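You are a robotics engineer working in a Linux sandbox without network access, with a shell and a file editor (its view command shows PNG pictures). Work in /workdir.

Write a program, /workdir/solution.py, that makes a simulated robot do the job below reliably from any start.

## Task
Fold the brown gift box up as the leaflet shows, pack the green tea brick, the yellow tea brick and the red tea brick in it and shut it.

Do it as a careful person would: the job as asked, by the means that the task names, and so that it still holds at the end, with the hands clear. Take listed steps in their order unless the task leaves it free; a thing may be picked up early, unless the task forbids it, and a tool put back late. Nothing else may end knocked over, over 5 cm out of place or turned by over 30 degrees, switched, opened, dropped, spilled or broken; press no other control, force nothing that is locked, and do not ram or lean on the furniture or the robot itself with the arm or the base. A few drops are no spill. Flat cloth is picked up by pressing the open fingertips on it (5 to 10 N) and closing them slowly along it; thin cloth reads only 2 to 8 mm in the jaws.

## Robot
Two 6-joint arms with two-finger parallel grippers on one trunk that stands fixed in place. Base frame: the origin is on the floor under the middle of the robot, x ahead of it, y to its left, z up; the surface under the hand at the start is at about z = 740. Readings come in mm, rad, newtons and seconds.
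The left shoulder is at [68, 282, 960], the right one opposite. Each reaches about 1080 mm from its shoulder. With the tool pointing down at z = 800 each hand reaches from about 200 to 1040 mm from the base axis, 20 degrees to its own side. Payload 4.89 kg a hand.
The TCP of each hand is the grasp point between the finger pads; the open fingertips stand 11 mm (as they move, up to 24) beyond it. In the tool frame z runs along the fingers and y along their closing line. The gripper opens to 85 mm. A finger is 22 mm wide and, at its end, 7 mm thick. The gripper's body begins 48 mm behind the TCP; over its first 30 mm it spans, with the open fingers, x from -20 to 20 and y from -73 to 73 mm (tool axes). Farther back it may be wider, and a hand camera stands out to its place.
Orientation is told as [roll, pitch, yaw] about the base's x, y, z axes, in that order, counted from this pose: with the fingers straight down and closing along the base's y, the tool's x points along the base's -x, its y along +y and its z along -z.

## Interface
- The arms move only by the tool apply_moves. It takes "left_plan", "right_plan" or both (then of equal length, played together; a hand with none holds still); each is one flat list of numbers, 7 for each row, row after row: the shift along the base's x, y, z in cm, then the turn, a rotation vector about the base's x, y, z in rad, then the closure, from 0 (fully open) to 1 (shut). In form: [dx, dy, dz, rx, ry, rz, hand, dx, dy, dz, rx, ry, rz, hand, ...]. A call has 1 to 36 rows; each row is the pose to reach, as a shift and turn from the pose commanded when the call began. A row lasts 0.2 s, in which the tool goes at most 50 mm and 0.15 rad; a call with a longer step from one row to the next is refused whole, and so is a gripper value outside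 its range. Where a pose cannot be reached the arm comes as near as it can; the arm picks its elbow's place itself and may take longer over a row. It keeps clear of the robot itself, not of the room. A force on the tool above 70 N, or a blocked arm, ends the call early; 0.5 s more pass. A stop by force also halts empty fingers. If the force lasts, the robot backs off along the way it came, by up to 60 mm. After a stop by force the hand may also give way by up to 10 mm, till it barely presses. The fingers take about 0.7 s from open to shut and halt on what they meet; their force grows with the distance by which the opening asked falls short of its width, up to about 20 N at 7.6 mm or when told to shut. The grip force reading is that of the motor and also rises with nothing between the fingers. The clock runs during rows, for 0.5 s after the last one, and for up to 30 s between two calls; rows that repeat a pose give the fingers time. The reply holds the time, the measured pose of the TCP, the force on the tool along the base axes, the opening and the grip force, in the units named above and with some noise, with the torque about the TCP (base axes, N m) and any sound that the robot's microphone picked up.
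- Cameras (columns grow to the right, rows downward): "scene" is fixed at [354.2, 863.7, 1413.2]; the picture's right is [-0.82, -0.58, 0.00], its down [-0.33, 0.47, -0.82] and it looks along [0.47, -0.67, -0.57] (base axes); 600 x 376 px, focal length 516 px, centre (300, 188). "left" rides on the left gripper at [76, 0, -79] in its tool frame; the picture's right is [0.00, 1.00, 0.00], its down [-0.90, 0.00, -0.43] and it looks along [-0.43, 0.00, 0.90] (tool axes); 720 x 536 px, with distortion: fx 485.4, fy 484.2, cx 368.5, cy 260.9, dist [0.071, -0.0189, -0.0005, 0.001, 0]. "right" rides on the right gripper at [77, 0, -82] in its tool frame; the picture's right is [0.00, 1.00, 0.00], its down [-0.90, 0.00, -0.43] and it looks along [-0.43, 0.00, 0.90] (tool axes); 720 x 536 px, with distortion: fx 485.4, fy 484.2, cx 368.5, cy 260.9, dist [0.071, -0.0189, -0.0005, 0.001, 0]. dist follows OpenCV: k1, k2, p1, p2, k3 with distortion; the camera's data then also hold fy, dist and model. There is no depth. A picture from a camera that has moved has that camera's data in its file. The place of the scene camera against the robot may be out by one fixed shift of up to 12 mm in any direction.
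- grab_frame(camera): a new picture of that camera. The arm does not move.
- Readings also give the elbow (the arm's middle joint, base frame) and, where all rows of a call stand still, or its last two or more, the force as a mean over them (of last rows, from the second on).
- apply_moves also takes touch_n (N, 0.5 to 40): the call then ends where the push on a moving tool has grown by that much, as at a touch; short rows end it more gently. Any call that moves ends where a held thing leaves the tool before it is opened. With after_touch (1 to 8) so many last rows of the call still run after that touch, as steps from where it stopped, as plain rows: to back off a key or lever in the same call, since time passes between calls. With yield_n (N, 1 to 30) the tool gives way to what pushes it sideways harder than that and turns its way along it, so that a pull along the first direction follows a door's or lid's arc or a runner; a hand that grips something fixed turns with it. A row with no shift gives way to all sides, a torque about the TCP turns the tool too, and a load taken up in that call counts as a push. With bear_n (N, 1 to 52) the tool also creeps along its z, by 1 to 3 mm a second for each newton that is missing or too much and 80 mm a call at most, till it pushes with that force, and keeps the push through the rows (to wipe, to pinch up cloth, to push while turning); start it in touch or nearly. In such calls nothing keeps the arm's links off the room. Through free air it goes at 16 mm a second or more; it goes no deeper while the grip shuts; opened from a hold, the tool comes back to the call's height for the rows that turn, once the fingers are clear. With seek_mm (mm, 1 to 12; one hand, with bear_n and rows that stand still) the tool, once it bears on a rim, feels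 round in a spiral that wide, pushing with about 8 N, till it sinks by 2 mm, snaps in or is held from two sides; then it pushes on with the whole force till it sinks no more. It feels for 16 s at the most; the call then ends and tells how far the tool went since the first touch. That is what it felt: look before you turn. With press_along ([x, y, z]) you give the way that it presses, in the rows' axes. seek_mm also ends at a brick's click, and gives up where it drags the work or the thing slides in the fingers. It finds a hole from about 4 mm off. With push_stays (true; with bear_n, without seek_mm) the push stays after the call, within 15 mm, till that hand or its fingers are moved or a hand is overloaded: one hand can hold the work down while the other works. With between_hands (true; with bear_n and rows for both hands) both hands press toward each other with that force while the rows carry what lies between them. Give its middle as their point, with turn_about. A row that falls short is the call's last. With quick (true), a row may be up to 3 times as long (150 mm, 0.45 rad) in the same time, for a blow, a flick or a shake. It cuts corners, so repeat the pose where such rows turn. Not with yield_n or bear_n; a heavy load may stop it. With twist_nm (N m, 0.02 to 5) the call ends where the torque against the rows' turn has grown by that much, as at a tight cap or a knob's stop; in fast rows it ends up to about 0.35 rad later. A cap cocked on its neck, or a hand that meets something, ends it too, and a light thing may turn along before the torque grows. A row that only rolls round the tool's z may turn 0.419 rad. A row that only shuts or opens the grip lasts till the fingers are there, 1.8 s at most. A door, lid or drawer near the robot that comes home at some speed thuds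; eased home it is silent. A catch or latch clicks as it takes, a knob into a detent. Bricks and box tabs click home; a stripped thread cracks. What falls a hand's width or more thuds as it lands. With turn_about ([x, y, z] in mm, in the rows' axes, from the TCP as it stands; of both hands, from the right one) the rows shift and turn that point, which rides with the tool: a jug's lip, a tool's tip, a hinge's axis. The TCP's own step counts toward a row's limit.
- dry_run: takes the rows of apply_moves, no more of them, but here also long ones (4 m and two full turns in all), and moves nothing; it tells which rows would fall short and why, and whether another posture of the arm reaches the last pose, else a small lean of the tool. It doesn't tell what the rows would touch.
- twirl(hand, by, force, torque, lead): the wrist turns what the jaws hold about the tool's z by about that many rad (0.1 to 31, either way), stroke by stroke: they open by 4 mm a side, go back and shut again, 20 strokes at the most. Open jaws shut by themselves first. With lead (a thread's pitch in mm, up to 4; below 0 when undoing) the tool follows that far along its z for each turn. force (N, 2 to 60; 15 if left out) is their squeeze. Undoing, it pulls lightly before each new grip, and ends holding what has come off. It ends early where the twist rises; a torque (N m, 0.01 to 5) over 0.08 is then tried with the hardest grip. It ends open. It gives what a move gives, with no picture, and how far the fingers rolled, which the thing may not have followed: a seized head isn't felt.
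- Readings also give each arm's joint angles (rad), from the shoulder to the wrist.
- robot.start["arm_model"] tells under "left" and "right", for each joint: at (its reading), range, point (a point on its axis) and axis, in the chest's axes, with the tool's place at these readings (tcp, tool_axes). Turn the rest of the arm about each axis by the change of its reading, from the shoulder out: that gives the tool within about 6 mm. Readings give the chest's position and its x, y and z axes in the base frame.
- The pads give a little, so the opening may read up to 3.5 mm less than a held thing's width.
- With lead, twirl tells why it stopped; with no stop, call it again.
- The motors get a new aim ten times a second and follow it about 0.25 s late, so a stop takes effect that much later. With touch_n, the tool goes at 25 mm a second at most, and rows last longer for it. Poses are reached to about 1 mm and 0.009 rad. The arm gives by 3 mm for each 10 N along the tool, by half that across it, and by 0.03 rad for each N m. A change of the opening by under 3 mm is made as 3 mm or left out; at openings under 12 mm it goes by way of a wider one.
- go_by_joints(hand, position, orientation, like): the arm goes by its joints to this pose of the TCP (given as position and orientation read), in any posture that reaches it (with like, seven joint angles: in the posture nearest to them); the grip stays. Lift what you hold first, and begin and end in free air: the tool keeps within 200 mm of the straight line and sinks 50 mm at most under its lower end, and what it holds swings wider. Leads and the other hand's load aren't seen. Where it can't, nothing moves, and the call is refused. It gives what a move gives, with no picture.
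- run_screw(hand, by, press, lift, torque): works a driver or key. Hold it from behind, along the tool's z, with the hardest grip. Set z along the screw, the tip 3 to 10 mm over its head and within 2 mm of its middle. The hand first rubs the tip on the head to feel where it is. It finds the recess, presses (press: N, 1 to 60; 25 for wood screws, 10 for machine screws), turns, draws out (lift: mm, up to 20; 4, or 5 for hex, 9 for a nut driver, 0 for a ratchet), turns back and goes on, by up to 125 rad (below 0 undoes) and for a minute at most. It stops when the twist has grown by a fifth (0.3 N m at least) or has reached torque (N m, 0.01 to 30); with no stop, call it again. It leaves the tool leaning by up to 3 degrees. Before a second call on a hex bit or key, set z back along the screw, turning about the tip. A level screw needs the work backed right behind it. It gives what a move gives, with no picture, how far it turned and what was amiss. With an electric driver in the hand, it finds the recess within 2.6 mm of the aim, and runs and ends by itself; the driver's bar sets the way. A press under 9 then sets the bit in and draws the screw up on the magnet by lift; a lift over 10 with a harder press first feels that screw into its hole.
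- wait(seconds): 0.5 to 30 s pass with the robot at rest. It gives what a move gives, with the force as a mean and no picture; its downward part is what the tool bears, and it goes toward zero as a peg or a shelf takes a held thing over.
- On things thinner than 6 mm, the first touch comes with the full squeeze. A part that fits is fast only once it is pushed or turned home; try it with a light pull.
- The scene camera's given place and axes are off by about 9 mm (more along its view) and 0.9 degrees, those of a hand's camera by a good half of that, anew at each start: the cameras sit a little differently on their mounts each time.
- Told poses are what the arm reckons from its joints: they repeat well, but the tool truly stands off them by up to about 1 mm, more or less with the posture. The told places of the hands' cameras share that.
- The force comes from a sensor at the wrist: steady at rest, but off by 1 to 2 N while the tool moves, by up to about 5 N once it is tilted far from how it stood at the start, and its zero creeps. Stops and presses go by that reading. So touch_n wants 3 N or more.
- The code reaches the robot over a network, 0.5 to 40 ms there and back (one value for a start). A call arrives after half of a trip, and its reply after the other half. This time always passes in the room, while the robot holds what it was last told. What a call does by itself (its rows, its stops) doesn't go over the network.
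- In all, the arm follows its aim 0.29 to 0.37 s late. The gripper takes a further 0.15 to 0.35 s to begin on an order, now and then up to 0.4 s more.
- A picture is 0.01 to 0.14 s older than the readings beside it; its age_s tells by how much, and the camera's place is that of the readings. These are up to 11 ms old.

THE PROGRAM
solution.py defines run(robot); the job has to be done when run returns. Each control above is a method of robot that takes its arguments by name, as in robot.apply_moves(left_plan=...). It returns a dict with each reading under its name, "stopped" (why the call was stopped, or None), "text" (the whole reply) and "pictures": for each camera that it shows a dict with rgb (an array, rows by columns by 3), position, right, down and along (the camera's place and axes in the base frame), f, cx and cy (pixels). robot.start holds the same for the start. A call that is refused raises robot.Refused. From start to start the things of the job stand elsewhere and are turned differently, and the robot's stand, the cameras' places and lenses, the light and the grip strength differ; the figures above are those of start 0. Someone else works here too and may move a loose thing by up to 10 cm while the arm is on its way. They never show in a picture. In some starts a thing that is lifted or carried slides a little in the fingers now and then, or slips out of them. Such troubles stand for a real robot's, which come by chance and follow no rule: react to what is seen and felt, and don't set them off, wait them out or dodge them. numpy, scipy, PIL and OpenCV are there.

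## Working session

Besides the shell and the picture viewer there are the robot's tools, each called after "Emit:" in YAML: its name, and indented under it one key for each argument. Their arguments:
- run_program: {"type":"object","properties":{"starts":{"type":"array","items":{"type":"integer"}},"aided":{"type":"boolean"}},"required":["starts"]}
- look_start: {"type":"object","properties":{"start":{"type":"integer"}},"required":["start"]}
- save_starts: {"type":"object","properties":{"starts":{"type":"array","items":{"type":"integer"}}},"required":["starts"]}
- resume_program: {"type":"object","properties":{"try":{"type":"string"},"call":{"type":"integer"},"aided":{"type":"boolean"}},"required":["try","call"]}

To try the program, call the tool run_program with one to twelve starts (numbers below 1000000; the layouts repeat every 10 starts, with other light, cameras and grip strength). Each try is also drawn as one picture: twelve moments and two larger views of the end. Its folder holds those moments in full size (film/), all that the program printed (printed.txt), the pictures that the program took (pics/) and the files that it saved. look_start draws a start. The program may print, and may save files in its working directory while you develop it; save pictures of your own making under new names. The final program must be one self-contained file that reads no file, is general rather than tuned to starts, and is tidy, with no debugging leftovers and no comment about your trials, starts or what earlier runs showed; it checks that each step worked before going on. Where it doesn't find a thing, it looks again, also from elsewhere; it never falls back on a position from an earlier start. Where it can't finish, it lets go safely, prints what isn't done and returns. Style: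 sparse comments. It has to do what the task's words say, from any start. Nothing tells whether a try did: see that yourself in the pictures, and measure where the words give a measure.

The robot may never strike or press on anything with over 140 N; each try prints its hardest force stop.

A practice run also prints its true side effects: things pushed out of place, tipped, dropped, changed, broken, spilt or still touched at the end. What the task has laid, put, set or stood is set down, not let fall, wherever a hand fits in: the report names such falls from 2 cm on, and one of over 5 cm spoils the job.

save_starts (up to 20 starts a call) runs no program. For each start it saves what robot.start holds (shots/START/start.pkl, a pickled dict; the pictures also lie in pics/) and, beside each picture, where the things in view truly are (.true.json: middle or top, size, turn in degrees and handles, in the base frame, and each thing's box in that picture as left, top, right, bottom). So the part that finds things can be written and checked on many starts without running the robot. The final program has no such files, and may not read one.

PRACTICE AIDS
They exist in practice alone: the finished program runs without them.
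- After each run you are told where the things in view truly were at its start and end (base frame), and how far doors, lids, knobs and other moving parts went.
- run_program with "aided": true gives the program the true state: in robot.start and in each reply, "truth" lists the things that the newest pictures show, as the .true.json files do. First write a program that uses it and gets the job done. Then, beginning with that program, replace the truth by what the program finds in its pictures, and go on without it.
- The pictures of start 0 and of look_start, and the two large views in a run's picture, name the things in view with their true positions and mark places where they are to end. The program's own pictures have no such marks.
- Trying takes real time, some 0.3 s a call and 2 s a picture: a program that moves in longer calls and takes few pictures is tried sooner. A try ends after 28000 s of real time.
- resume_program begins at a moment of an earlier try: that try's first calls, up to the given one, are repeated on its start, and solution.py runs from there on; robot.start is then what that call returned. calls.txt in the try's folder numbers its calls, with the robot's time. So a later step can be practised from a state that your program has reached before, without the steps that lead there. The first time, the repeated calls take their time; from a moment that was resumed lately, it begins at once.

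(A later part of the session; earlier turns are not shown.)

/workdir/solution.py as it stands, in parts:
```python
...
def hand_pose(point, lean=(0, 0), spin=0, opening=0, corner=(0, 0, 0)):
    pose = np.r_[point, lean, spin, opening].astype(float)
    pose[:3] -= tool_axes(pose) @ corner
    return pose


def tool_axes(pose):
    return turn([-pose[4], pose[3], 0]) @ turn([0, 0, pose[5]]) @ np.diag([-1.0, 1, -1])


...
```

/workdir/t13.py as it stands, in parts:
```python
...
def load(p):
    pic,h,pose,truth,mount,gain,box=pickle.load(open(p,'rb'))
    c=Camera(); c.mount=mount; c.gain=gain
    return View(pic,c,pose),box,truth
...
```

Emit:
run_program:
  starts: [50,51,52,53,54,55,56,57,58,59]

```text
start 50: the program ran to its end; ended at 898 s after 293 calls; force stops 0; side effects: none; picture: runs/052_start50/film.png
truly, at the start (base frame, mm): brown gift box middle [776.0, 100.0, 741.0], turned -113.0 degrees; tea brick middle [710.0, -158.0, 749.0], turned -48.0 degrees; brown gift box inside top [778.0, 99.0, 743.0], turned -113.0 degrees; tea brick middle [834.0, -204.0, 749.0], turned 38.0 degrees; tea brick middle [638.0, 356.0, 749.0], turned 41.0 degrees; brown gift box inner wall middle [649.0, 154.0, 741.0], turned to 0.0 degrees (shut 90.0, open 0.0); brown gift box right front ear middle [651.0, 35.0, 741.0], turned to -0.0 degrees (shut 90.0, open 0.0); brown gift box right side middle [733.0, 0.0, 741.0], turned to 0.0 degrees (shut 90.0, open 0.0); brown gift box wall top middle [673.0, 144.0, 741.0], turned to -0.0 degrees (shut 90.0, open 0.0); brown gift box left front ear middle [737.0, 235.0, 741.0], turned to -0.0 degrees (shut 90.0, open 0.0); brown gift box front wall middle [696.0, 134.0, 741.0], turned to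 -0.0 degrees (shut 90.0, open 0.0); brown gift box right back ear middle [813.0, -34.0, 741.0], turned to 0.0 degrees (shut 90.0, open 0.0); brown gift box left side middle [819.0, 200.0, 741.0], turned to 0.0 degrees (shut 90.0, open 0.0); brown gift box right lid wing middle [895.0, -58.0, 741.0], turned to 0.0 degrees (shut 90.0, open 0.0); brown gift box back wall middle [856.0, 66.0, 741.0], turned to -0.0 degrees (shut 90.0, open 0.0)
truly, at the end (base frame, mm): brown gift box middle [679.0, 4.0, 741.0], turned 180.0 degrees; brown gift box wall top middle [679.0, 65.0, 787.0], turned to 88.6 degrees (shut 90.0, open 0.0); brown gift box right front ear middle [621.0, 65.0, 764.0], turned to 89.6 degrees (shut 90.0, open 0.0); brown gift box front wall middle [679.0, 68.0, 764.0], turned to 89.3 degrees (shut 90.0, open 0.0); brown gift box back wall middle [679.0, -61.0, 764.0], turned to 87.2 degrees (shut 90.0, open 0.0); brown gift box lid flap middle [679.0, 57.0, 767.0], turned to 86.0 degrees (shut 90.0, open 0.0)
truly, parts that move: brown gift box inner wall turns from 90 (shut) to 0 (open) degrees: 0 at the start, 0 to 109.2 on the way, 90.5 at the end; brown gift box right front ear turns from 90 (shut) to 0 (open) degrees: -0 at the start, -38.2 to 141.5 on the way, 89.6 at the end; brown gift box right side turns from 90 (shut) to 0 (open) degrees: 0 at the start, 0 to 148.8 on the way, 89.9 at the end; brown gift box wall top turns from 90 (shut) to 0 (open) degrees: -0 at the start, -0 to 98.9 on the way, 88.6 at the end; brown gift box left front ear turns from 90 (shut) to 0 (open) degrees: -0 at the start, -48.5 to 141.1 on the way, 89.6 at the end; brown gift box front wall turns from 90 (shut) to 0 (open) degrees: -0 at the start, -0.2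 to 91.9 on the way, 89.3 at the end; brown gift box right back ear turns from 90 (shut) to 0 (open) degrees: 0 at the start, -38.1 to 149.8 on the way, 89.4 at the end; brown gift box left side turns from 90 (shut) to 0 (open) degrees: 0 at the start, 0 to 151.5 on the way, 90.3 at the end
The box is folded, packed and shut.

start 51: the program ran to its end; ended at 929 s after 305 calls; force stops 0; side effects: none; picture: runs/052_start51/film.png
truly, at the start (base frame, mm): brown gift box middle [766.0, -71.0, 741.0], turned -62.0 degrees; tea brick middle [890.0, -291.0, 749.0], turned 43.0 degrees; brown gift box inside top [768.0, -70.0, 743.0], turned -62.0 degrees; tea brick middle [1066.0, -199.0, 749.0], turned -117.0 degrees; tea brick middle [855.0, 220.0, 749.0], turned 92.0 degrees; brown gift box right front ear middle [739.0, -209.0, 741.0], turned to -0.0 degrees (shut 90.0, open 0.0); brown gift box left back ear middle [791.0, 66.0, 741.0], turned to 0.0 degrees (shut 90.0, open 0.0); brown gift box left side middle [715.0, 26.0, 741.0], turned to 0.0 degrees (shut 90.0, open 0.0); brown gift box left lid wing middle [871.0, 97.0, 741.0], turned to 0.0 degrees (shut 90.0, open 0.0); brown gift box left front ear middle [636.0, -16.0, 741.0], turned to -0.0 degrees (shut 90.0, open 0.0); brown gift box right side middle [817.0, -167.0, 741.0], turned to 0.0 degrees (shut 90.0, open 0.0); brown gift box inner wall middle [644.0, -135.0, 741.0], turned to -0.0 degrees (shut 90.0, open 0.0); brown gift box wall top middle [667.0, -124.0, 741.0], turned to -0.0 degrees (shut 90.0, open 0.0); brown gift box front wall middle [690.0, -111.0, 741.0], turned to -0.0 degrees (shut 90.0, open 0.0)
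truly, at the end (base frame, mm): brown gift box middle [732.0, 4.0, 741.0], turned 180.0 degrees; brown gift box right front ear middle [674.0, 65.0, 764.0], turned to 89.6 degrees (shut 90.0, open 0.0); brown gift box wall top middle [732.0, 65.0, 786.0], turned to 91.7 degrees (shut 90.0, open 0.0); brown gift box front wall middle [732.0, 68.0, 764.0], turned to 89.3 degrees (shut 90.0, open 0.0); brown gift box back wall middle [731.0, -61.0, 764.0], turned to 87.2 degrees (shut 90.0, open 0.0); brown gift box inner wall middle [732.0, 61.0, 764.0], turned to 87.4 degrees (shut 90.0, open 0.0); brown gift box lid flap middle [732.0, 57.0, 768.0], turned to 86.6 degrees (shut 90.0, open 0.0)
truly, parts that move: brown gift box right front ear turns from 90 (shut) to 0 (open) degrees: -0 at the start, -47.6 to 140.1 on the way, 89.6 at the end; brown gift box left back ear turns from 90 (shut) to 0 (open) degrees: 0 at the start, -34.1 to 148.1 on the way, 89.4 at the end; brown gift box left side turns from 90 (shut) to 0 (open) degrees: 0 at the start, 0 to 147.9 on the way, 89.8 at the end; brown gift box left lid wing turns from 90 (shut) to 0 (open) degrees: 0 at the start, 0 to 152.2 on the way, 89.9 at the end; brown gift box left front ear turns from 90 (shut) to 0 (open) degrees: -0 at the start, -34.2 to 140 on the way, 89.6 at the end; brown gift box right side turns from 90 (shut) to 0 (open) degrees: 0 at the start, 0 to 151.2 on the way, 90.1 at the end; brown gift box inner wall turns from 90 (shut) to 0 (open) degrees: -0 at the start, -0 to 98.9 on the way, 87.4 at the end; brown gift box wall top turns from 90 (shut) to 0 (open) degrees: -0 at the start, -0 to 98.9 on the way, 91.7 at the end
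The box is folded, packed and shut.

start 52: the program ran to its end; ended at 900 s after 300 calls; force stops 0; side effects: none; picture: runs/052_start52/film.png
truly, at the start (base frame, mm): brown gift box middle [828.0, 2.0, 741.0], turned 4.0 degrees; tea brick middle [796.0, -297.0, 749.0], turned -111.0 degrees; brown gift box inside top [828.0, 3.0, 743.0], turned 4.0 degrees; tea brick middle [626.0, -77.0, 749.0], turned 127.0 degrees; tea brick middle [840.0, 342.0, 749.0], turned -61.0 degrees; brown gift box left lid wing middle [716.0, 164.0, 741.0], turned to 0.0 degrees (shut 90.0, open 0.0); brown gift box left back ear middle [713.0, 79.0, 741.0], turned to 0.0 degrees (shut 90.0, open 0.0); brown gift box left side middle [719.0, -7.0, 741.0], turned to 0.0 degrees (shut 90.0, open 0.0); brown gift box left front ear middle [726.0, -96.0, 741.0], turned to -0.0 degrees (shut 90.0, open 0.0); brown gift box lid flap middle [809.0, 246.0, 741.0], turned to 0.0 degrees (shut 90.0, open 0.0); brown gift box lid middle [815.0, 169.0, 741.0], turned to -0.0 degrees (shut 90.0, open 0.0); brown gift box back wall middle [821.0, 88.0, 741.0], turned to -0.0 degrees (shut 90.0, open 0.0); brown gift box inner wall middle [838.0, -136.0, 741.0], turned to 0.0 degrees (shut 90.0, open 0.0); brown gift box wall top middle [836.0, -111.0, 741.0], turned to -0.0 degrees (shut 90.0, open 0.0); brown gift box front wall middle [834.0, -85.0, 741.0], turned to -0.0 degrees (shut 90.0, open 0.0)
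truly, at the end (base frame, mm): brown gift box middle [681.0, 3.0, 741.0], turned 180.0 degrees; brown gift box wall top middle [681.0, 65.0, 786.0], turned to 90.9 degrees (shut 90.0, open 0.0); brown gift box right front ear middle [623.0, 65.0, 764.0], turned to 89.6 degrees (shut 90.0, open 0.0); brown gift box front wall middle [681.0, 68.0, 764.0], turned to 89.3 degrees (shut 90.0, open 0.0); brown gift box back wall middle [681.0, -62.0, 764.0], turned to 87.2 degrees (shut 90.0, open 0.0); brown gift box inner wall middle [681.0, 61.0, 764.0], turned to 88.2 degrees (shut 90.0, open 0.0); brown gift box lid flap middle [681.0, 56.0, 768.0], turned to 86.6 degrees (shut 90.0, open 0.0)
truly, parts that move: brown gift box left lid wing turns from 90 (shut) to 0 (open) degrees: 0 at the start, 0 to 152.5 on the way, 90.1 at the end; brown gift box left back ear turns from 90 (shut) to 0 (open) degrees: 0 at the start, -36.4 to 148 on the way, 89.3 at the end; brown gift box left side turns from 90 (shut) to 0 (open) degrees: 0 at the start, 0 to 148.4 on the way, 89.9 at the end; brown gift box left front ear turns from 90 (shut) to 0 (open) degrees: -0 at the start, -36.5 to 140.8 on the way, 89.6 at the end; brown gift box lid flap turns from 90 (shut) to 0 (open) degrees: 0 at the start, 0 to 102.9 on the way, 86.6 at the end; brown gift box lid turns from 90 (shut) to 0 (open) degrees: -0 at the start, -1.3 to 92.9 on the way, 92.9 at the end; brown gift box back wall turns from 90 (shut) to 0 (open) degrees: -0 at the start, -0.4 to 90.6 on the way, 87.2 at the end; brown gift box inner wall turns from 90 (shut) to 0 (open) degrees: 0 at the start, 0 to 103.7 on the way, 88.2 at the end
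The box is folded, packed and shut.

start 53: the program ran to its end; ended at 910 s after 292 calls; force stops 0; side effects: none; picture: runs/052_start53/film.png
truly, at the start (base frame, mm): brown gift box middle [765.0, -35.0, 741.0], turned -103.0 degrees; tea brick middle [724.0, -254.0, 749.0], turned 126.0 degrees; brown gift box inside top [767.0, -35.0, 743.0], turned -103.0 degrees; tea brick middle [1018.0, -207.0, 749.0], turned -94.0 degrees; tea brick middle [838.0, 320.0, 749.0], turned 35.0 degrees; brown gift box left front ear middle [702.0, 91.0, 741.0], turned to -0.0 degrees (shut 90.0, open 0.0); brown gift box inner wall middle [631.0, -4.0, 741.0], turned to -0.0 degrees (shut 90.0, open 0.0); brown gift box wall top middle [655.0, -10.0, 741.0], turned to -0.0 degrees (shut 90.0, open 0.0); brown gift box front wall middle [681.0, -16.0, 741.0], turned to -0.0 degrees (shut 90.0, open 0.0); brown gift box right front ear middle [654.0, -121.0, 741.0], turned to -0.0 degrees (shut 90.0, open 0.0); brown gift box left side middle [789.0, 72.0, 741.0], turned to 0.0 degrees (shut 90.0, open 0.0); brown gift box right side middle [741.0, -141.0, 741.0], turned to 0.0 degrees (shut 90.0, open 0.0)
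truly, at the end (base frame, mm): brown gift box middle [730.0, 1.0, 741.0], turned 180.0 degrees; brown gift box right front ear middle [672.0, 63.0, 764.0], turned to 89.6 degrees (shut 90.0, open 0.0); brown gift box wall top middle [730.0, 62.0, 787.0], turned to 88.6 degrees (shut 90.0, open 0.0); brown gift box front wall middle [730.0, 66.0, 764.0], turned to 89.3 degrees (shut 90.0, open 0.0); brown gift box back wall middle [729.0, -64.0, 764.0], turned to 87.2 degrees (shut 90.0, open 0.0); brown gift box lid flap middle [730.0, 54.0, 768.0], turned to 86.7 degrees (shut 90.0, open 0.0)
truly, parts that move: brown gift box left front ear turns from 90 (shut) to 0 (open) degrees: -0 at the start, -45.5 to 140.8 on the way, 89.6 at the end; brown gift box inner wall turns from 90 (shut) to 0 (open) degrees: -0 at the start, -0 to 108.9 on the way, 90.5 at the end; brown gift box wall top turns from 90 (shut) to 0 (open) degrees: -0 at the start, -0 to 98.9 on the way, 88.6 at the end; brown gift box front wall turns from 90 (shut) to 0 (open) degrees: -0 at the start, -0 to 91.9 on the way, 89.3 at the end; brown gift box right front ear turns from 90 (shut) to 0 (open) degrees: -0 at the start, -39.8 to 141 on the way, 89.6 at the end; brown gift box left side turns from 90 (shut) to 0 (open) degrees: 0 at the start, 0 to 150.7 on the way, 89.9 at the end; brown gift box right side turns from 90 (shut) to 0 (open) degrees: 0 at the start, 0 to 149.2 on the way, 89.9 at the end; brown gift box right back ear turns from 90 (shut) to 0 (open) degrees: 0 at the start, -39.8 to 147.9 on the way, 89.4 at the end
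The box is folded, packed and shut.

start 54: the program ran to its end; ended at 935 s after 319 calls; force stops 0; side effects: none; picture: runs/052_start54/film.png
truly, at the start (base frame, mm): brown gift box middle [773.0, 18.0, 741.0], turned -108.0 degrees; tea brick middle [724.0, -216.0, 749.0], turned 74.0 degrees; brown gift box inside top [775.0, 17.0, 743.0], turned -108.0 degrees; tea brick middle [841.0, -227.0, 749.0], turned -44.0 degrees; tea brick middle [848.0, 279.0, 749.0], turned 22.0 degrees; brown gift box inner wall middle [641.0, 59.0, 741.0], turned to -0.0 degrees (shut 90.0, open 0.0); brown gift box wall top middle [666.0, 52.0, 741.0], turned to -0.0 degrees (shut 90.0, open 0.0); brown gift box left front ear middle [721.0, 149.0, 741.0], turned to -0.0 degrees (shut 90.0, open 0.0); brown gift box front wall middle [690.0, 44.0, 741.0], turned to -0.0 degrees (shut 90.0, open 0.0); brown gift box right side middle [740.0, -86.0, 741.0], turned to 0.0 degrees (shut 90.0, open 0.0); brown gift box right front ear middle [655.0, -59.0, 741.0], turned to -0.0 degrees (shut 90.0, open 0.0); brown gift box right back ear middle [822.0, -112.0, 741.0], turned to 0.0 degrees (shut 90.0, open 0.0); brown gift box left side middle [806.0, 122.0, 741.0], turned to 0.0 degrees (shut 90.0, open 0.0); brown gift box right lid wing middle [906.0, -128.0, 741.0], turned to 0.0 degrees (shut 90.0, open 0.0); brown gift box back wall middle [856.0, -8.0, 741.0], turned to -0.0 degrees (shut 90.0, open 0.0); brown gift box left back ear middle [888.0, 96.0, 741.0], turned to 0.0 degrees (shut 90.0, open 0.0)
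truly, at the end (base frame, mm): brown gift box middle [732.0, 4.0, 741.0], turned -180.0 degrees; brown gift box right front ear middle [674.0, 65.0, 764.0], turned to 89.6 degrees (shut 90.0, open 0.0); brown gift box wall top middle [732.0, 65.0, 787.0], turned to 90.3 degrees (shut 90.0, open 0.0); brown gift box front wall middle [732.0, 68.0, 764.0], turned to 89.3 degrees (shut 90.0, open 0.0); brown gift box back wall middle [732.0, -61.0, 764.0], turned to 87.2 degrees (shut 90.0, open 0.0); brown gift box inner wall middle [732.0, 61.0, 764.0], turned to 88.8 degrees (shut 90.0, open 0.0); brown gift box lid flap middle [732.0, 57.0, 768.0], turned to 86.6 degrees (shut 90.0, open 0.0)
truly, parts that move: brown gift box inner wall turns from 90 (shut) to 0 (open) degrees: -0 at the start, -0 to 109.1 on the way, 88.8 at the end; brown gift box wall top turns from 90 (shut) to 0 (open) degrees: -0 at the start, -0 to 98.4 on the way, 90.3 at the end; brown gift box left front ear turns from 90 (shut) to 0 (open) degrees: -0 at the start, -40.5 to 140.4 on the way, 89.6 at the end; brown gift box front wall turns from 90 (shut) to 0 (open) degrees: -0 at the start, -0.1 to 91.9 on the way, 89.3 at the end; brown gift box right side turns from 90 (shut) to 0 (open) degrees: 0 at the start, 0 to 151.6 on the way, 90 at the end; brown gift box right front ear turns from 90 (shut) to 0 (open) degrees: -0 at the start, -49.1 to 140 on the way, 89.6 at the end; brown gift box right back ear turns from 90 (shut) to 0 (open) degrees: 0 at the start, -49 to 149.6 on the way, 89.4 at the end; brown gift box left side turns from 90 (shut) to 0 (open) degrees: 0 at the start, 0 to 149.4 on the way, 89.9 at the end
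The box is folded, packed and shut.

start 55: the program ran to its end; ended at 918 s after 303 calls; force stops 0; side effects: none; picture: runs/052_start55/film.png
truly, at the start (base frame, mm): brown gift box middle [783.0, 4.0, 741.0], turned -89.0 degrees; tea brick middle [670.0, -258.0, 749.0], turned 114.0 degrees; brown gift box inside top [785.0, 4.0, 743.0], turned -89.0 degrees; tea brick middle [838.0, -243.0, 749.0], turned 85.0 degrees; tea brick middle [839.0, 238.0, 749.0], turned -21.0 degrees; brown gift box right front ear middle [696.0, -107.0, 741.0], turned to -0.0 degrees (shut 90.0, open 0.0); brown gift box left front ear middle [692.0, 111.0, 741.0], turned to -0.0 degrees (shut 90.0, open 0.0); brown gift box inner wall middle [645.0, 1.0, 741.0], turned to 0.0 degrees (shut 90.0, open 0.0); brown gift box wall top middle [670.0, 2.0, 741.0], turned to -0.0 degrees (shut 90.0, open 0.0); brown gift box front wall middle [696.0, 2.0, 741.0], turned to -0.0 degrees (shut 90.0, open 0.0); brown gift box right side middle [785.0, -105.0, 741.0], turned to 0.0 degrees (shut 90.0, open 0.0); brown gift box left side middle [781.0, 113.0, 741.0], turned to 0.0 degrees (shut 90.0, open 0.0); brown gift box right back ear middle [871.0, -103.0, 741.0], turned to 0.0 degrees (shut 90.0, open 0.0); brown gift box left back ear middle [867.0, 114.0, 741.0], turned to 0.0 degrees (shut 90.0, open 0.0); brown gift box back wall middle [870.0, 6.0, 741.0], turned to -0.0 degrees (shut 90.0, open 0.0)
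truly, at the end (base frame, mm): brown gift box middle [683.0, 3.0, 741.0], turned 180.0 degrees; brown gift box wall top middle [683.0, 64.0, 787.0], turned to 90.2 degrees (shut 90.0, open 0.0); brown gift box right front ear middle [625.0, 64.0, 764.0], turned to 89.6 degrees (shut 90.0, open 0.0); brown gift box front wall middle [683.0, 67.0, 764.0], turned to 89.3 degrees (shut 90.0, open 0.0); brown gift box back wall middle [683.0, -62.0, 764.0], turned to 87.1 degrees (shut 90.0, open 0.0); brown gift box inner wall middle [683.0, 60.0, 764.0], turned to 88.9 degrees (shut 90.0, open 0.0); brown gift box lid flap middle [683.0, 56.0, 768.0], turned to 86.6 degrees (shut 90.0, open 0.0)
truly, parts that move: brown gift box right front ear turns from 90 (shut) to 0 (open) degrees: -0 at the start, -43.7 to 139.5 on the way, 89.6 at the end; brown gift box left front ear turns from 90 (shut) to 0 (open) degrees: -0 at the start, -28.5 to 141.3 on the way, 89.6 at the end; brown gift box inner wall turns from 90 (shut) to 0 (open) degrees: 0 at the start, 0 to 108.5 on the way, 88.9 at the end; brown gift box wall top turns from 90 (shut) to 0 (open) degrees: -0 at the start, -0 to 99 on the way, 90.2 at the end; brown gift box front wall turns from 90 (shut) to 0 (open) degrees: -0 at the start, -0 to 92.1 on the way, 89.3 at the end; brown gift box right side turns from 90 (shut) to 0 (open) degrees: 0 at the start, 0 to 150.2 on the way, 89.9 at the end; brown gift box left side turns from 90 (shut) to 0 (open) degrees: 0 at the start, 0 to 146.7 on the way, 89.6 at the end; brown gift box right back ear turns from 90 (shut) to 0 (open) degrees: 0 at the start, -43.7 to 148.8 on the way, 89.4 at the end
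The box is folded, packed and shut.

start 56: the program ran to its end; ended at 946 s after 326 calls; force stops 0; side effects: none; picture: runs/052_start56/film.png
truly, at the start (base frame, mm): brown gift box middle [846.0, 55.0, 741.0], turned 59.0 degrees; tea brick middle [735.0, -181.0, 749.0], turned -124.0 degrees; brown gift box inside top [845.0, 56.0, 743.0], turned 59.0 degrees; tea brick middle [932.0, -279.0, 749.0], turned 35.0 degrees; tea brick middle [912.0, 314.0, 749.0], turned 12.0 degrees; brown gift box lid flap middle [637.0, 183.0, 741.0], turned to -0.0 degrees (shut 90.0, open 0.0); brown gift box right lid wing middle [752.0, 229.0, 741.0], turned to 0.0 degrees (shut 90.0, open 0.0); brown gift box lid middle [703.0, 143.0, 741.0], turned to -0.0 degrees (shut 90.0, open 0.0); brown gift box left front ear middle [865.0, -84.0, 741.0], turned to -0.0 degrees (shut 90.0, open 0.0); brown gift box left side middle [789.0, -38.0, 741.0], turned to 0.0 degrees (shut 90.0, open 0.0); brown gift box left lid wing middle [649.0, 60.0, 741.0], turned to 0.0 degrees (shut 90.0, open 0.0); brown gift box right back ear middle [829.0, 193.0, 741.0], turned to 0.0 degrees (shut 90.0, open 0.0); brown gift box back wall middle [772.0, 101.0, 741.0], turned to -0.0 degrees (shut 90.0, open 0.0); brown gift box left back ear middle [716.0, 7.0, 741.0], turned to 0.0 degrees (shut 90.0, open 0.0)
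truly, at the end (base frame, mm): brown gift box middle [781.0, 4.0, 741.0], turned -180.0 degrees; brown gift box right front ear middle [723.0, 65.0, 764.0], turned to 89.6 degrees (shut 90.0, open 0.0); brown gift box wall top middle [781.0, 65.0, 787.0], turned to 90.4 degrees (shut 90.0, open 0.0)
truly, parts that move: brown gift box lid flap turns from 90 (shut) to 0 (open) degrees: -0 at the start, -0 to 100.7 on the way, 86.6 at the end; brown gift box right lid wing turns from 90 (shut) to 0 (open) degrees: 0 at the start, 0 to 150.2 on the way, 88.7 at the end; brown gift box lid turns from 90 (shut) to 0 (open) degrees: -0 at the start, -1.3 to 92.9 on the way, 92.9 at the end; brown gift box left front ear turns from 90 (shut) to 0 (open) degrees: -0 at the start, -34 to 139.3 on the way, 89.6 at the end; brown gift box left side turns from 90 (shut) to 0 (open) degrees: 0 at the start, 0 to 147.9 on the way, 89.9 at the end; brown gift box left lid wing turns from 90 (shut) to 0 (open) degrees: 0 at the start, 0 to 148.6 on the way, 87.8 at the end; brown gift box right back ear turns from 90 (shut) to 0 (open) degrees: 0 at the start, -38.3 to 149.8 on the way, 89.4 at the end; brown gift box back wall turns from 90 (shut) to 0 (open) degrees: -0 at the start, -0.4 to 90.6 on the way, 87.2 at the end
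The box is folded, packed and shut.

start 57: the program ran to its end; ended at 893 s after 290 calls; force stops 0; side effects: none; picture: runs/052_start57/film.png
truly, at the start (base frame, mm): brown gift box middle [774.0, 102.0, 741.0], turned -159.0 degrees; tea brick middle [736.0, -190.0, 749.0], turned 12.0 degrees; brown gift box inside top [775.0, 101.0, 743.0], turned -159.0 degrees; tea brick middle [811.0, -279.0, 749.0], turned 98.0 degrees; tea brick middle [908.0, 383.0, 749.0], turned 78.0 degrees; brown gift box right lid wing middle [742.0, -93.0, 741.0], turned to 0.0 degrees (shut 90.0, open 0.0); brown gift box inner wall middle [725.0, 231.0, 741.0], turned to 0.0 degrees (shut 90.0, open 0.0); brown gift box wall top middle [734.0, 208.0, 741.0], turned to -0.0 degrees (shut 90.0, open 0.0); brown gift box right front ear middle [641.0, 147.0, 741.0], turned to -0.0 degrees (shut 90.0, open 0.0); brown gift box front wall middle [744.0, 183.0, 741.0], turned to -0.0 degrees (shut 90.0, open 0.0); brown gift box lid flap middle [861.0, -127.0, 741.0], turned to 0.0 degrees (shut 90.0, open 0.0); brown gift box right back ear middle [703.0, -17.0, 741.0], turned to 0.0 degrees (shut 90.0, open 0.0); brown gift box lid middle [833.0, -55.0, 741.0], turned to -0.0 degrees (shut 90.0, open 0.0); brown gift box left front ear middle [845.0, 224.0, 741.0], turned to -0.0 degrees (shut 90.0, open 0.0); brown gift box right side middle [672.0, 64.0, 741.0], turned to 0.0 degrees (shut 90.0, open 0.0); brown gift box back wall middle [805.0, 21.0, 741.0], turned to -0.0 degrees (shut 90.0, open 0.0)
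truly, at the end (base frame, mm): brown gift box middle [679.0, 3.0, 741.0], turned 180.0 degrees; brown gift box wall top middle [679.0, 65.0, 787.0], turned to 87.9 degrees (shut 90.0, open 0.0); brown gift box right front ear middle [621.0, 65.0, 764.0], turned to 89.6 degrees (shut 90.0, open 0.0); brown gift box front wall middle [679.0, 68.0, 764.0], turned to 89.3 degrees (shut 90.0, open 0.0); brown gift box back wall middle [678.0, -62.0, 764.0], turned to 87.1 degrees (shut 90.0, open 0.0); brown gift box inner wall middle [679.0, 61.0, 765.0], turned to 91.2 degrees (shut 90.0, open 0.0); brown gift box lid flap middle [679.0, 56.0, 769.0], turned to 86.7 degrees (shut 90.0, open 0.0)
truly, parts that move: brown gift box right lid wing turns from 90 (shut) to 0 (open) degrees: 0 at the start, 0 to 148.9 on the way, 88 at the end; brown gift box inner wall turns from 90 (shut) to 0 (open) degrees: 0 at the start, 0 to 109.2 on the way, 91.2 at the end; brown gift box wall top turns from 90 (shut) to 0 (open) degrees: -0 at the start, -0 to 99 on the way, 87.9 at the end; brown gift box right front ear turns from 90 (shut) to 0 (open) degrees: -0 at the start, -36.9 to 140 on the way, 89.6 at the end; brown gift box front wall turns from 90 (shut) to 0 (open) degrees: -0 at the start, -0.1 to 91.6 on the way, 89.3 at the end; brown gift box lid flap turns from 90 (shut) to 0 (open) degrees: 0 at the start, 0 to 104 on the way, 86.7 at the end; brown gift box right back ear turns from 90 (shut) to 0 (open) degrees: 0 at the start, -36.9 to 150.1 on the way, 89.4 at the end; brown gift box lid turns from 90 (shut) to 0 (open) degrees: -0 at the start, -1.3 to 92.8 on the way, 92.8 at the end
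The box is folded, packed and shut.

start 58: the program ran to its end; ended at 916 s after 303 calls; force stops 0; side effects: none; picture: runs/052_start58/film.png
truly, at the start (base frame, mm): brown gift box middle [764.0, 79.0, 741.0], turned -50.0 degrees; tea brick middle [852.0, -215.0, 749.0], turned -41.0 degrees; brown gift box inside top [766.0, 80.0, 743.0], turned -50.0 degrees; tea brick middle [933.0, -74.0, 749.0], turned -119.0 degrees; tea brick middle [755.0, 339.0, 749.0], turned 171.0 degrees; brown gift box left back ear middle [760.0, 218.0, 741.0], turned to 0.0 degrees (shut 90.0, open 0.0); brown gift box left side middle [694.0, 162.0, 741.0], turned to 0.0 degrees (shut 90.0, open 0.0); brown gift box left lid wing middle [831.0, 265.0, 741.0], turned to 0.0 degrees (shut 90.0, open 0.0); brown gift box inner wall middle [659.0, -10.0, 741.0], turned to 0.0 degrees (shut 90.0, open 0.0); brown gift box right front ear middle [766.0, -62.0, 741.0], turned to -0.0 degrees (shut 90.0, open 0.0); brown gift box left front ear middle [626.0, 105.0, 741.0], turned to -0.0 degrees (shut 90.0, open 0.0); brown gift box wall top middle [678.0, 6.0, 741.0], turned to -0.0 degrees (shut 90.0, open 0.0); brown gift box back wall middle [831.0, 135.0, 741.0], turned to -0.0 degrees (shut 90.0, open 0.0); brown gift box front wall middle [698.0, 23.0, 741.0], turned to -0.0 degrees (shut 90.0, open 0.0); brown gift box lid middle [893.0, 188.0, 741.0], turned to -0.0 degrees (shut 90.0, open 0.0); brown gift box lid flap middle [952.0, 237.0, 741.0], turned to 0.0 degrees (shut 90.0, open 0.0)
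truly, at the end (base frame, mm): brown gift box middle [680.0, 3.0, 741.0], turned -180.0 degrees; brown gift box wall top middle [680.0, 64.0, 786.0], turned to 90.7 degrees (shut 90.0, open 0.0); brown gift box right front ear middle [622.0, 64.0, 764.0], turned to 89.6 degrees (shut 90.0, open 0.0); brown gift box front wall middle [680.0, 68.0, 764.0], turned to 89.3 degrees (shut 90.0, open 0.0); brown gift box back wall middle [680.0, -62.0, 764.0], turned to 87.2 degrees (shut 90.0, open 0.0); brown gift box inner wall middle [680.0, 61.0, 764.0], turned to 88.4 degrees (shut 90.0, open 0.0); brown gift box lid flap middle [680.0, 56.0, 768.0], turned to 86.6 degrees (shut 90.0, open 0.0)
truly, parts that move: brown gift box left back ear turns from 90 (shut) to 0 (open) degrees: 0 at the start, -43.7 to 148.8 on the way, 89.3 at the end; brown gift box left side turns from 90 (shut) to 0 (open) degrees: 0 at the start, 0 to 150.2 on the way, 89.9 at the end; brown gift box left lid wing turns from 90 (shut) to 0 (open) degrees: 0 at the start, 0 to 152.6 on the way, 90.1 at the end; brown gift box inner wall turns from 90 (shut) to 0 (open) degrees: 0 at the start, 0 to 108.4 on the way, 88.4 at the end; brown gift box right front ear turns from 90 (shut) to 0 (open) degrees: -0 at the start, -46.1 to 139.6 on the way, 89.6 at the end; brown gift box left front ear turns from 90 (shut) to 0 (open) degrees: -0 at the start, -43.8 to 139.8 on the way, 89.6 at the end; brown gift box wall top turns from 90 (shut) to 0 (open) degrees: -0 at the start, -0 to 99.1 on the way, 90.7 at the end; brown gift box back wall turns from 90 (shut) to 0 (open) degrees: -0 at the start, -0.4 to 90.6 on the way, 87.2 at the end
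The box is folded, packed and shut.

start 59: the program ran to its end; ended at 880 s after 283 calls; force stops 0; side effects: none; picture: runs/052_start59/film.png
truly, at the start (base frame, mm): brown gift box middle [735.0, 63.0, 741.0], turned -81.0 degrees; tea brick middle [749.0, -157.0, 749.0], turned -157.0 degrees; brown gift box inside top [737.0, 64.0, 743.0], turned -81.0 degrees; tea brick middle [831.0, -337.0, 749.0], turned -20.0 degrees; tea brick middle [761.0, 317.0, 749.0], turned 127.0 degrees; brown gift box left front ear middle [630.0, 157.0, 741.0], turned to -0.0 degrees (shut 90.0, open 0.0); brown gift box right front ear middle [665.0, -58.0, 741.0], turned to -0.0 degrees (shut 90.0, open 0.0); brown gift box left side middle [718.0, 171.0, 741.0], turned to 0.0 degrees (shut 90.0, open 0.0); brown gift box right side middle [753.0, -44.0, 741.0], turned to 0.0 degrees (shut 90.0, open 0.0); brown gift box inner wall middle [599.0, 41.0, 741.0], turned to -0.0 degrees (shut 90.0, open 0.0); brown gift box wall top middle [624.0, 46.0, 741.0], turned to -0.0 degrees (shut 90.0, open 0.0); brown gift box front wall middle [650.0, 50.0, 741.0], turned to -0.0 degrees (shut 90.0, open 0.0); brown gift box left back ear middle [803.0, 185.0, 741.0], turned to 0.0 degrees (shut 90.0, open 0.0); brown gift box right back ear middle [838.0, -31.0, 741.0], turned to 0.0 degrees (shut 90.0, open 0.0)
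truly, at the end (base frame, mm): brown gift box middle [680.0, 5.0, 741.0], turned 180.0 degrees; brown gift box wall top middle [680.0, 66.0, 787.0], turned to 90.6 degrees (shut 90.0, open 0.0); brown gift box right front ear middle [622.0, 65.0, 764.0], turned to 89.6 degrees (shut 90.0, open 0.0); brown gift box front wall middle [680.0, 69.0, 764.0], turned to 89.3 degrees (shut 90.0, open 0.0); brown gift box back wall middle [680.0, -61.0, 764.0], turned to 87.2 degrees (shut 90.0, open 0.0); brown gift box lid flap middle [680.0, 57.0, 768.0], turned to 86.6 degrees (shut 90.0, open 0.0)
truly, parts that move: brown gift box left front ear turns from 90 (shut) to 0 (open) degrees: -0 at the start, -42.7 to 140.4 on the way, 89.6 at the end; brown gift box right front ear turns from 90 (shut) to 0 (open) degrees: -0 at the start, -45.6 to 139.8 on the way, 89.6 at the end; brown gift box left side turns from 90 (shut) to 0 (open) degrees: 0 at the start, 0 to 149.9 on the way, 89.9 at the end; brown gift box right side turns from 90 (shut) to 0 (open) degrees: 0 at the start, 0 to 150.7 on the way, 89.9 at the end; brown gift box inner wall turns from 90 (shut) to 0 (open) degrees: -0 at the start, -0 to 108.8 on the way, 88.5 at the end; brown gift box wall top turns from 90 (shut) to 0 (open) degrees: -0 at the start, -0 to 99.1 on the way, 90.6 at the end; brown gift box front wall turns from 90 (shut) to 0 (open) degrees: -0 at the start, -0 to 91.3 on the way, 89.3 at the end; brown gift box left back ear turns from 90 (shut) to 0 (open) degrees: 0 at the start, -42.6 to 149.1 on the way, 89.3 at the end
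The box is folded, packed and shut.
```

```bash
cd /workdir; ls runs/052_start50 runs/052_start50/pics | tail -12; python3 - <<'E'
import glob,cv2,numpy as np
rows=[]
for s in range(50,60):
    fs=sorted(glob.glob(f'runs/052_start{s}/pics/*.png'))
    a=[cv2.resize(cv2.imread(f),(360,268),interpolation=cv2.INTER_AREA) for f in (fs[-3],fs[-2])]
    cv2.putText(a[0],str(s),(5,25),0,0.8,(255,255,255),2)
    rows.append(np.hstack(a))
cv2.imwrite('my/final052.png',np.vstack([np.hstack(rows[i:i+2]) for i in range(0,10,2)]))
E
for s in 50 51 52 53 54 55 56 57 58 59; do echo $s $(cat runs/052_start$s/printed.txt) $(grep -ci "held thing" runs/052_start$s/calls.txt); done; head -5 runs/052_start54/calls.txt | cut -c1-200
```

```text
308_left.json
308_left.png
315_left.json
315_left.png
316_right.json
316_right.png
319_left.json
319_left.png
340_left.json
340_left.png
341_right.json
341_right.png
50 The box is folded, packed and shut. 0
51 The box is folded, packed and shut. 0
52 The box is folded, packed and shut. 0
53 The box is folded, packed and shut. 0
54 The box is folded, packed and shut. 0
55 The box is folded, packed and shut. 0
56 The box is folded, packed and shut. 0
57 The box is folded, packed and shut. 0
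58 The box is folded, packed and shut. 0
59 The box is folded, packed and shut. 0
1 2.2 s apply_moves
2 2.2 s grab_frame
3 2.4 s grab_frame
4 4.5 s apply_moves
5 4.5 s grab_frame
```

View /workdir/my/final052.png

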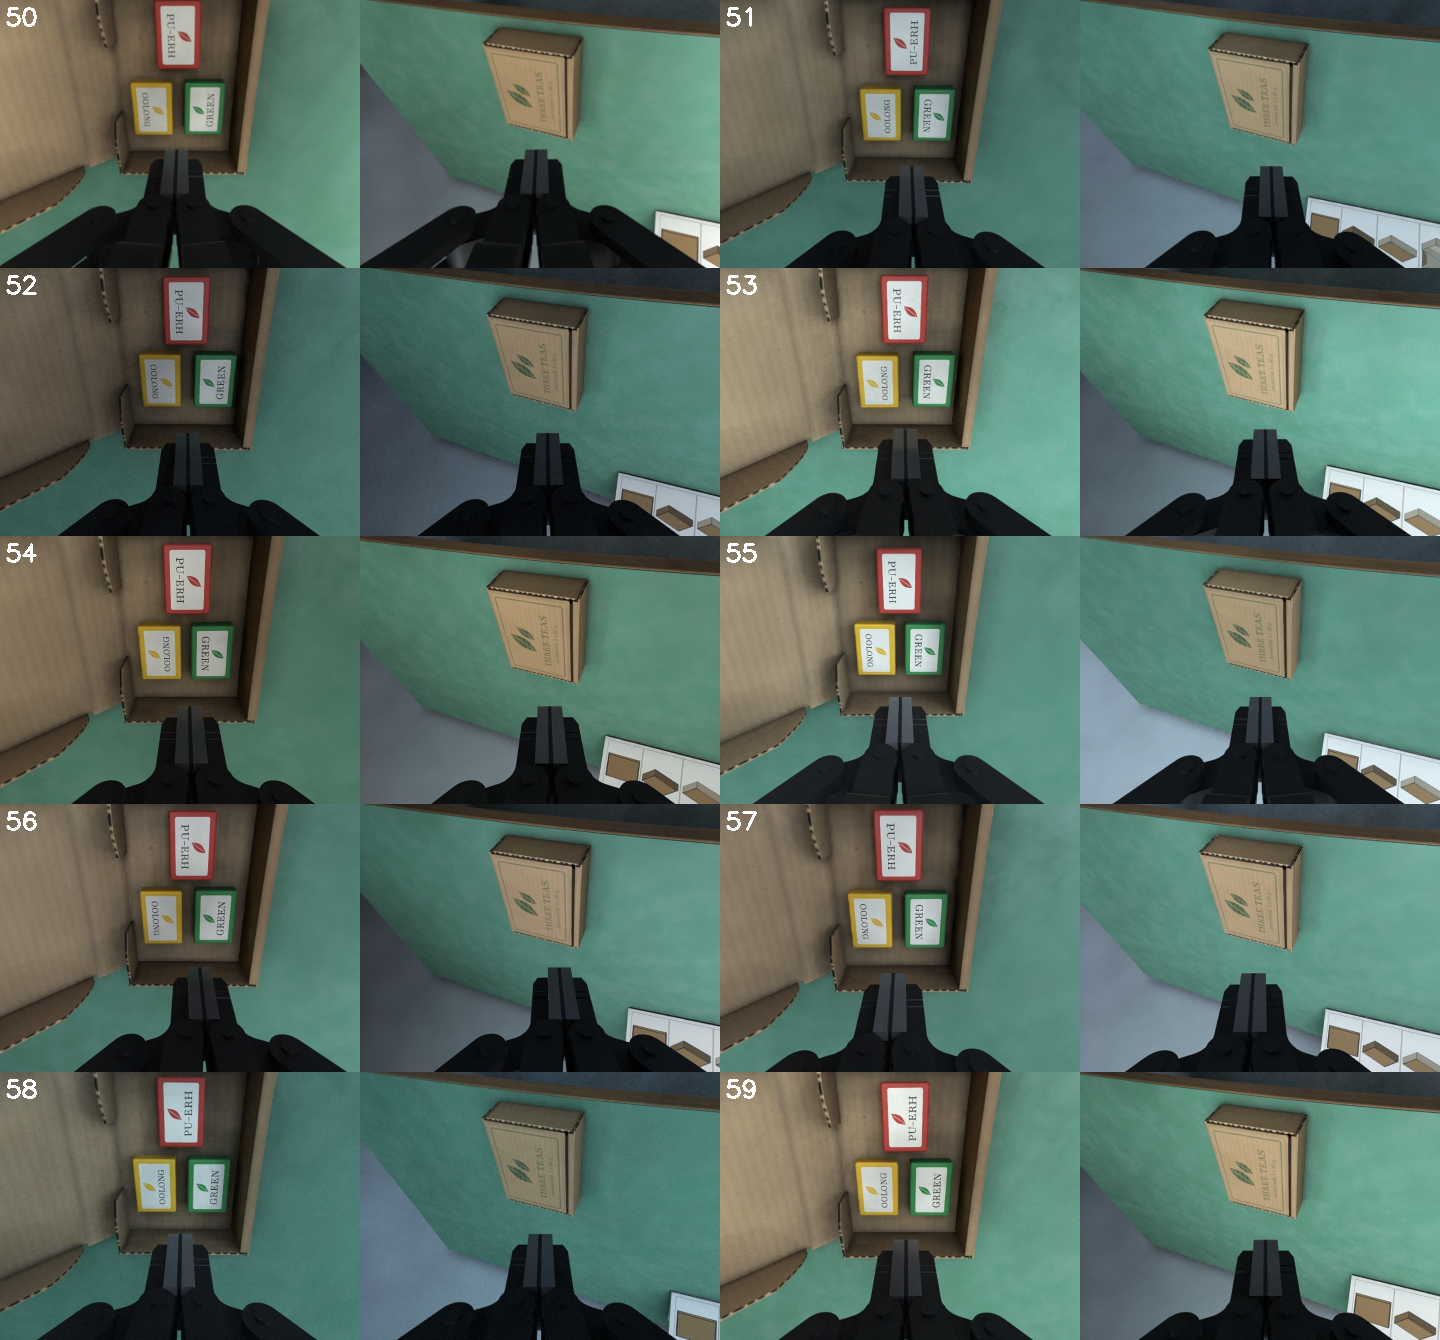

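```bash
cd /workdir; cat > t16.py <<'E'
import glob,json,sys,numpy as np,cv2
from solution import *
for D in sorted(glob.glob(f'runs/{sys.argv[1]}_*')):
    fs=sorted(glob.glob(D+'/pics/*.json')); o=[]
    calls=[l.split()[-1] for l in open(D+'/calls.txt')]
    for f in fs:
        j=json.load(open(f)); n=f.split('/')[-1][:-5]
        if 'along' not in j: continue
        al=np.array(j['along']); pos=np.array(j['position'])
        o.append((n,pos,al))
    spots=[n for n,p,a in o if any(np.abs(tool_axes(hand_pose([0,0,0],(12-m,0)))@[-0.43,0,0.9]-a).max()<0.02 and abs((p[2]-740)+ (tool_axes(hand_pose([0,0,0],(12-m,0)))@(300*np.array([-0.25,0,0.97])))[2])<6 for m in range(0,41,4))]
    low=[n for n,p,a in o if p[2]-740<175]
    print(D[5:],len(o),'spots',spots,'close',[n for n in low])
E
python3 t16.py 052
```

```text
052_start50 65 spots ['060_right'] close ['035_right', '049_right', '063_left', '064_right', '074_left', '075_right', '085_left', '086_right', '260_right', '267_right', '288_right', '303_left', '308_left']
052_start51 67 spots [] close ['035_right', '047_right', '049_right', '064_left', '076_left', '077_right', '087_left', '088_right', '098_left', '099_right', '272_right', '279_right', '294_right', '301_right', '316_left', '321_left']
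052_start52 71 spots [] close ['035_right', '048_left', '049_right', '061_left', '062_right', '072_left', '073_right', '083_left', '084_right', '094_left', '095_right', '266_right', '273_right', '288_right', '295_right', '310_left', '315_left']
052_start53 65 spots [] close ['035_right', '049_right', '061_left', '062_right', '072_left', '073_right', '083_left', '084_right', '257_right', '264_right', '279_right', '286_right', '301_left', '306_left']
052_start54 74 spots ['053_right'] close ['035_right', '049_right', '058_right', '072_left', '083_left', '085_right', '095_left', '096_right', '106_left', '107_right', '116_left', '117_right', '286_right', '293_right', '308_right', '315_right', '330_left', '335_left']
052_start55 67 spots [] close ['035_right', '049_right', '063_left', '075_left', '076_right', '086_left', '087_right', '097_left', '098_right', '269_right', '276_right', '291_right', '298_right', '313_left', '318_left']
052_start56 80 spots ['039_right'] close ['035_right', '044_right', '058_left', '070_left', '071_right', '082_left', '083_right', '093_left', '094_right', '104_left', '105_right', '115_left', '116_right', '125_left', '126_right', '295_right', '302_right', '317_right', '324_right', '339_left', '344_left']
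052_start57 67 spots [] close ['035_right', '047_left', '048_right', '059_left', '060_right', '070_left', '071_right', '081_left', '082_right', '255_right', '262_right', '277_right', '284_right', '299_left', '304_left']
052_start58 67 spots [] close ['035_right', '049_right', '064_left', '076_left', '077_right', '087_left', '088_right', '098_left', '099_right', '270_right', '277_right', '292_right', '299_right', '314_left', '319_left']
052_start59 61 spots [] close ['035_right', '049_left', '061_left', '062_right', '072_left', '073_right', '246_right', '253_right', '268_right', '275_right', '290_left', '295_left']
```

```bash
cd /workdir; for s in 50 54 56; do echo $s; ls runs/052_start$s/pics/*.png | xargs -n1 basename | tr '\n' ' ' | cut -c1-2000; echo; done; python3 - <<'E'
import glob,cv2,numpy as np
def strip(s,lo,hi):
    fs=[f for f in sorted(glob.glob(f'runs/052_start{s}/pics/*.png')) if lo<=int(f.split('/')[-1][:3])<=hi][:5]
    a=[cv2.resize(cv2.imread(f),(300,224),interpolation=cv2.INTER_AREA) for f in fs]
    for im,f in zip(a,fs): cv2.putText(im,f'{s} '+f.split('/')[-1][:-4],(5,20),0,0.55,(255,255,255),2)
    return np.hstack(a+[0*a[0]]*(5-len(a)))
cv2.imwrite('my/spots052.png',np.vstack([strip(50,46,64),strip(50,278,303),strip(54,46,72),strip(56,32,58)]))
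E
```

```text
50
000_left.png 000_right.png 000_scene.png 002_left.png 003_right.png 005_left.png 006_right.png 010_left.png 013_left.png 016_left.png 018_left.png 022_right.png 025_right.png 028_right.png 030_right.png 033_right.png 035_right.png 047_right.png 049_right.png 060_right.png 063_left.png 064_right.png 071_left.png 072_right.png 074_left.png 075_right.png 082_left.png 083_right.png 085_left.png 086_right.png 093_left.png 094_right.png 115_left.png 116_right.png 149_left.png 150_right.png 182_left.png 183_right.png 196_left.png 197_right.png 232_left.png 233_right.png 243_left.png 244_right.png 255_left.png 256_right.png 258_right.png 260_right.png 267_right.png 274_left.png 275_right.png 278_left.png 280_right.png 288_right.png 295_left.png 296_right.png 299_left.png 301_left.png 303_left.png 308_left.png 315_left.png 316_right.png 319_left.png 340_left.png 341_right.png 

54
000_left.png 000_right.png 000_scene.png 002_left.png 003_right.png 005_left.png 006_right.png 010_left.png 013_left.png 016_left.png 018_left.png 022_right.png 025_right.png 028_right.png 030_right.png 033_right.png 035_right.png 047_right.png 049_right.png 053_right.png 055_right.png 058_right.png 069_left.png 072_left.png 083_left.png 085_right.png 092_left.png 093_right.png 095_left.png 096_right.png 102_left.png 103_right.png 106_left.png 107_right.png 113_left.png 114_right.png 116_left.png 117_right.png 123_left.png 124_right.png 145_left.png 146_right.png 178_left.png 179_right.png 209_left.png 210_right.png 222_left.png 223_right.png 258_left.png 259_right.png 269_left.png 270_right.png 281_left.png 282_right.png 284_right.png 286_right.png 293_right.png 299_left.png 300_right.png 304_left.png 306_right.png 308_right.png 315_right.png 322_left.png 323_right.png 326_left.png 328_left.png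 330_left.png 335_left.png 341_left.png 342_right.png 345_left.png 367_left.png 368_right.png 

56
000_left.png 000_right.png 000_scene.png 002_left.png 003_right.png 005_left.png 006_right.png 010_left.png 013_left.png 016_left.png 018_left.png 022_right.png 025_right.png 028_right.png 030_right.png 033_right.png 035_right.png 039_right.png 041_right.png 044_right.png 055_left.png 058_left.png 070_left.png 071_right.png 078_left.png 079_right.png 082_left.png 083_right.png 090_left.png 091_right.png 093_left.png 094_right.png 101_left.png 102_right.png 104_left.png 105_right.png 111_left.png 112_right.png 115_left.png 116_right.png 122_left.png 123_right.png 125_left.png 126_right.png 132_left.png 133_right.png 154_left.png 155_right.png 187_left.png 188_right.png 218_left.png 219_right.png 231_left.png 232_right.png 267_left.png 268_right.png 278_left.png 279_right.png 289_left.png 290_right.png 292_right.png 295_right.png 302_right.png 308_left.png 309_right.png 312_left.png 315_right.png 317_right.png 324_right.png 330_left.png 331_right.png 334_left.png 336_left.png 339_left.png 344_left.png 350_left.png 351_right.png 354_left.png 376_left.png 377_right.png 
```

View /workdir/my/spots052.png

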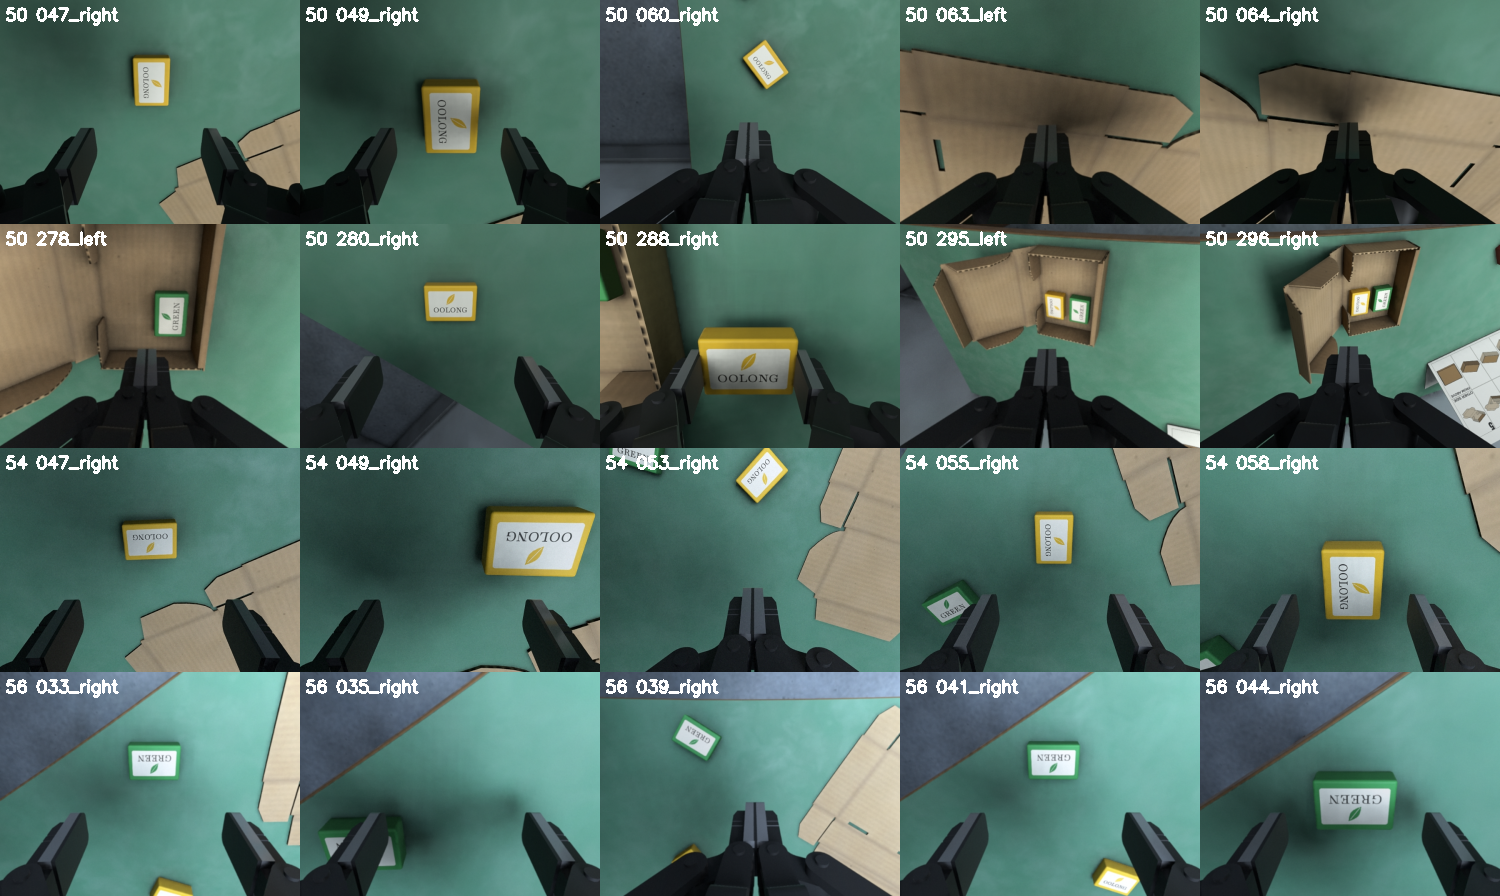

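```bash
cd /workdir; python3 - <<'E'
import ast,re
s=open('solution.py').read(); t=ast.parse(s)
names=set()
for n in ast.walk(t):
    if isinstance(n,(ast.FunctionDef,ast.ClassDef)): names.add(n.name)
for n in t.body:
    if isinstance(n,ast.Assign):
        for x in ast.walk(n.targets[0]):
            if isinstance(x,ast.Name): names.add(x.id)
for n in sorted(names):
    if len(re.findall(r'\b'+n+r'\b',s))<2: print('unused',n)
for f in ast.walk(t):
    if isinstance(f,ast.FunctionDef):
        st={x.id for x in ast.walk(f) if isinstance(x,ast.Name) and isinstance(x.ctx,ast.Store)}|{a.arg for a in f.args.args}
        ld={x.id for x in ast.walk(f) if isinstance(x,ast.Name) and isinstance(x.ctx,ast.Load)}
        u=st-ld-{'_','self'}
        if u: print(f.name,u)
E
grep -n "#" solution.py; wc -l solution.py
```

```text
unused LID
unused run
34:# A hand's pose is [x, y, z of the fingertips above the table, lean x, lean y, spin, opening].
35:# The lean tells where the wrist goes; at spin 0 the camera is on the robot's side.
203:# The blank in its own frame: x runs from the front wall to the lid, the origin is the middle of the floor.
292:# The undersides of the gripper's body, the camera and the wrist, in the tool's axes from the fingertips.
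594:# Which end of the side, how far the ear is bent, and the least of that which it has to keep.
596:# Each brick's place in the tray: x toward the front wall, y, and the width by which it is gripped to go there.
598:# From this x on the tray has to stay free for the lid's flap.
785:    # Bricks
874:        # One that leans steeply only comes away by its upper edge.
964:    # The flat blank
1009:    # The tray
1078:            # Drawing the wall outward makes its upper crease give first, which presses the ears down.
1193:    # The lid
1293:    # Packing
1441 solution.py
```

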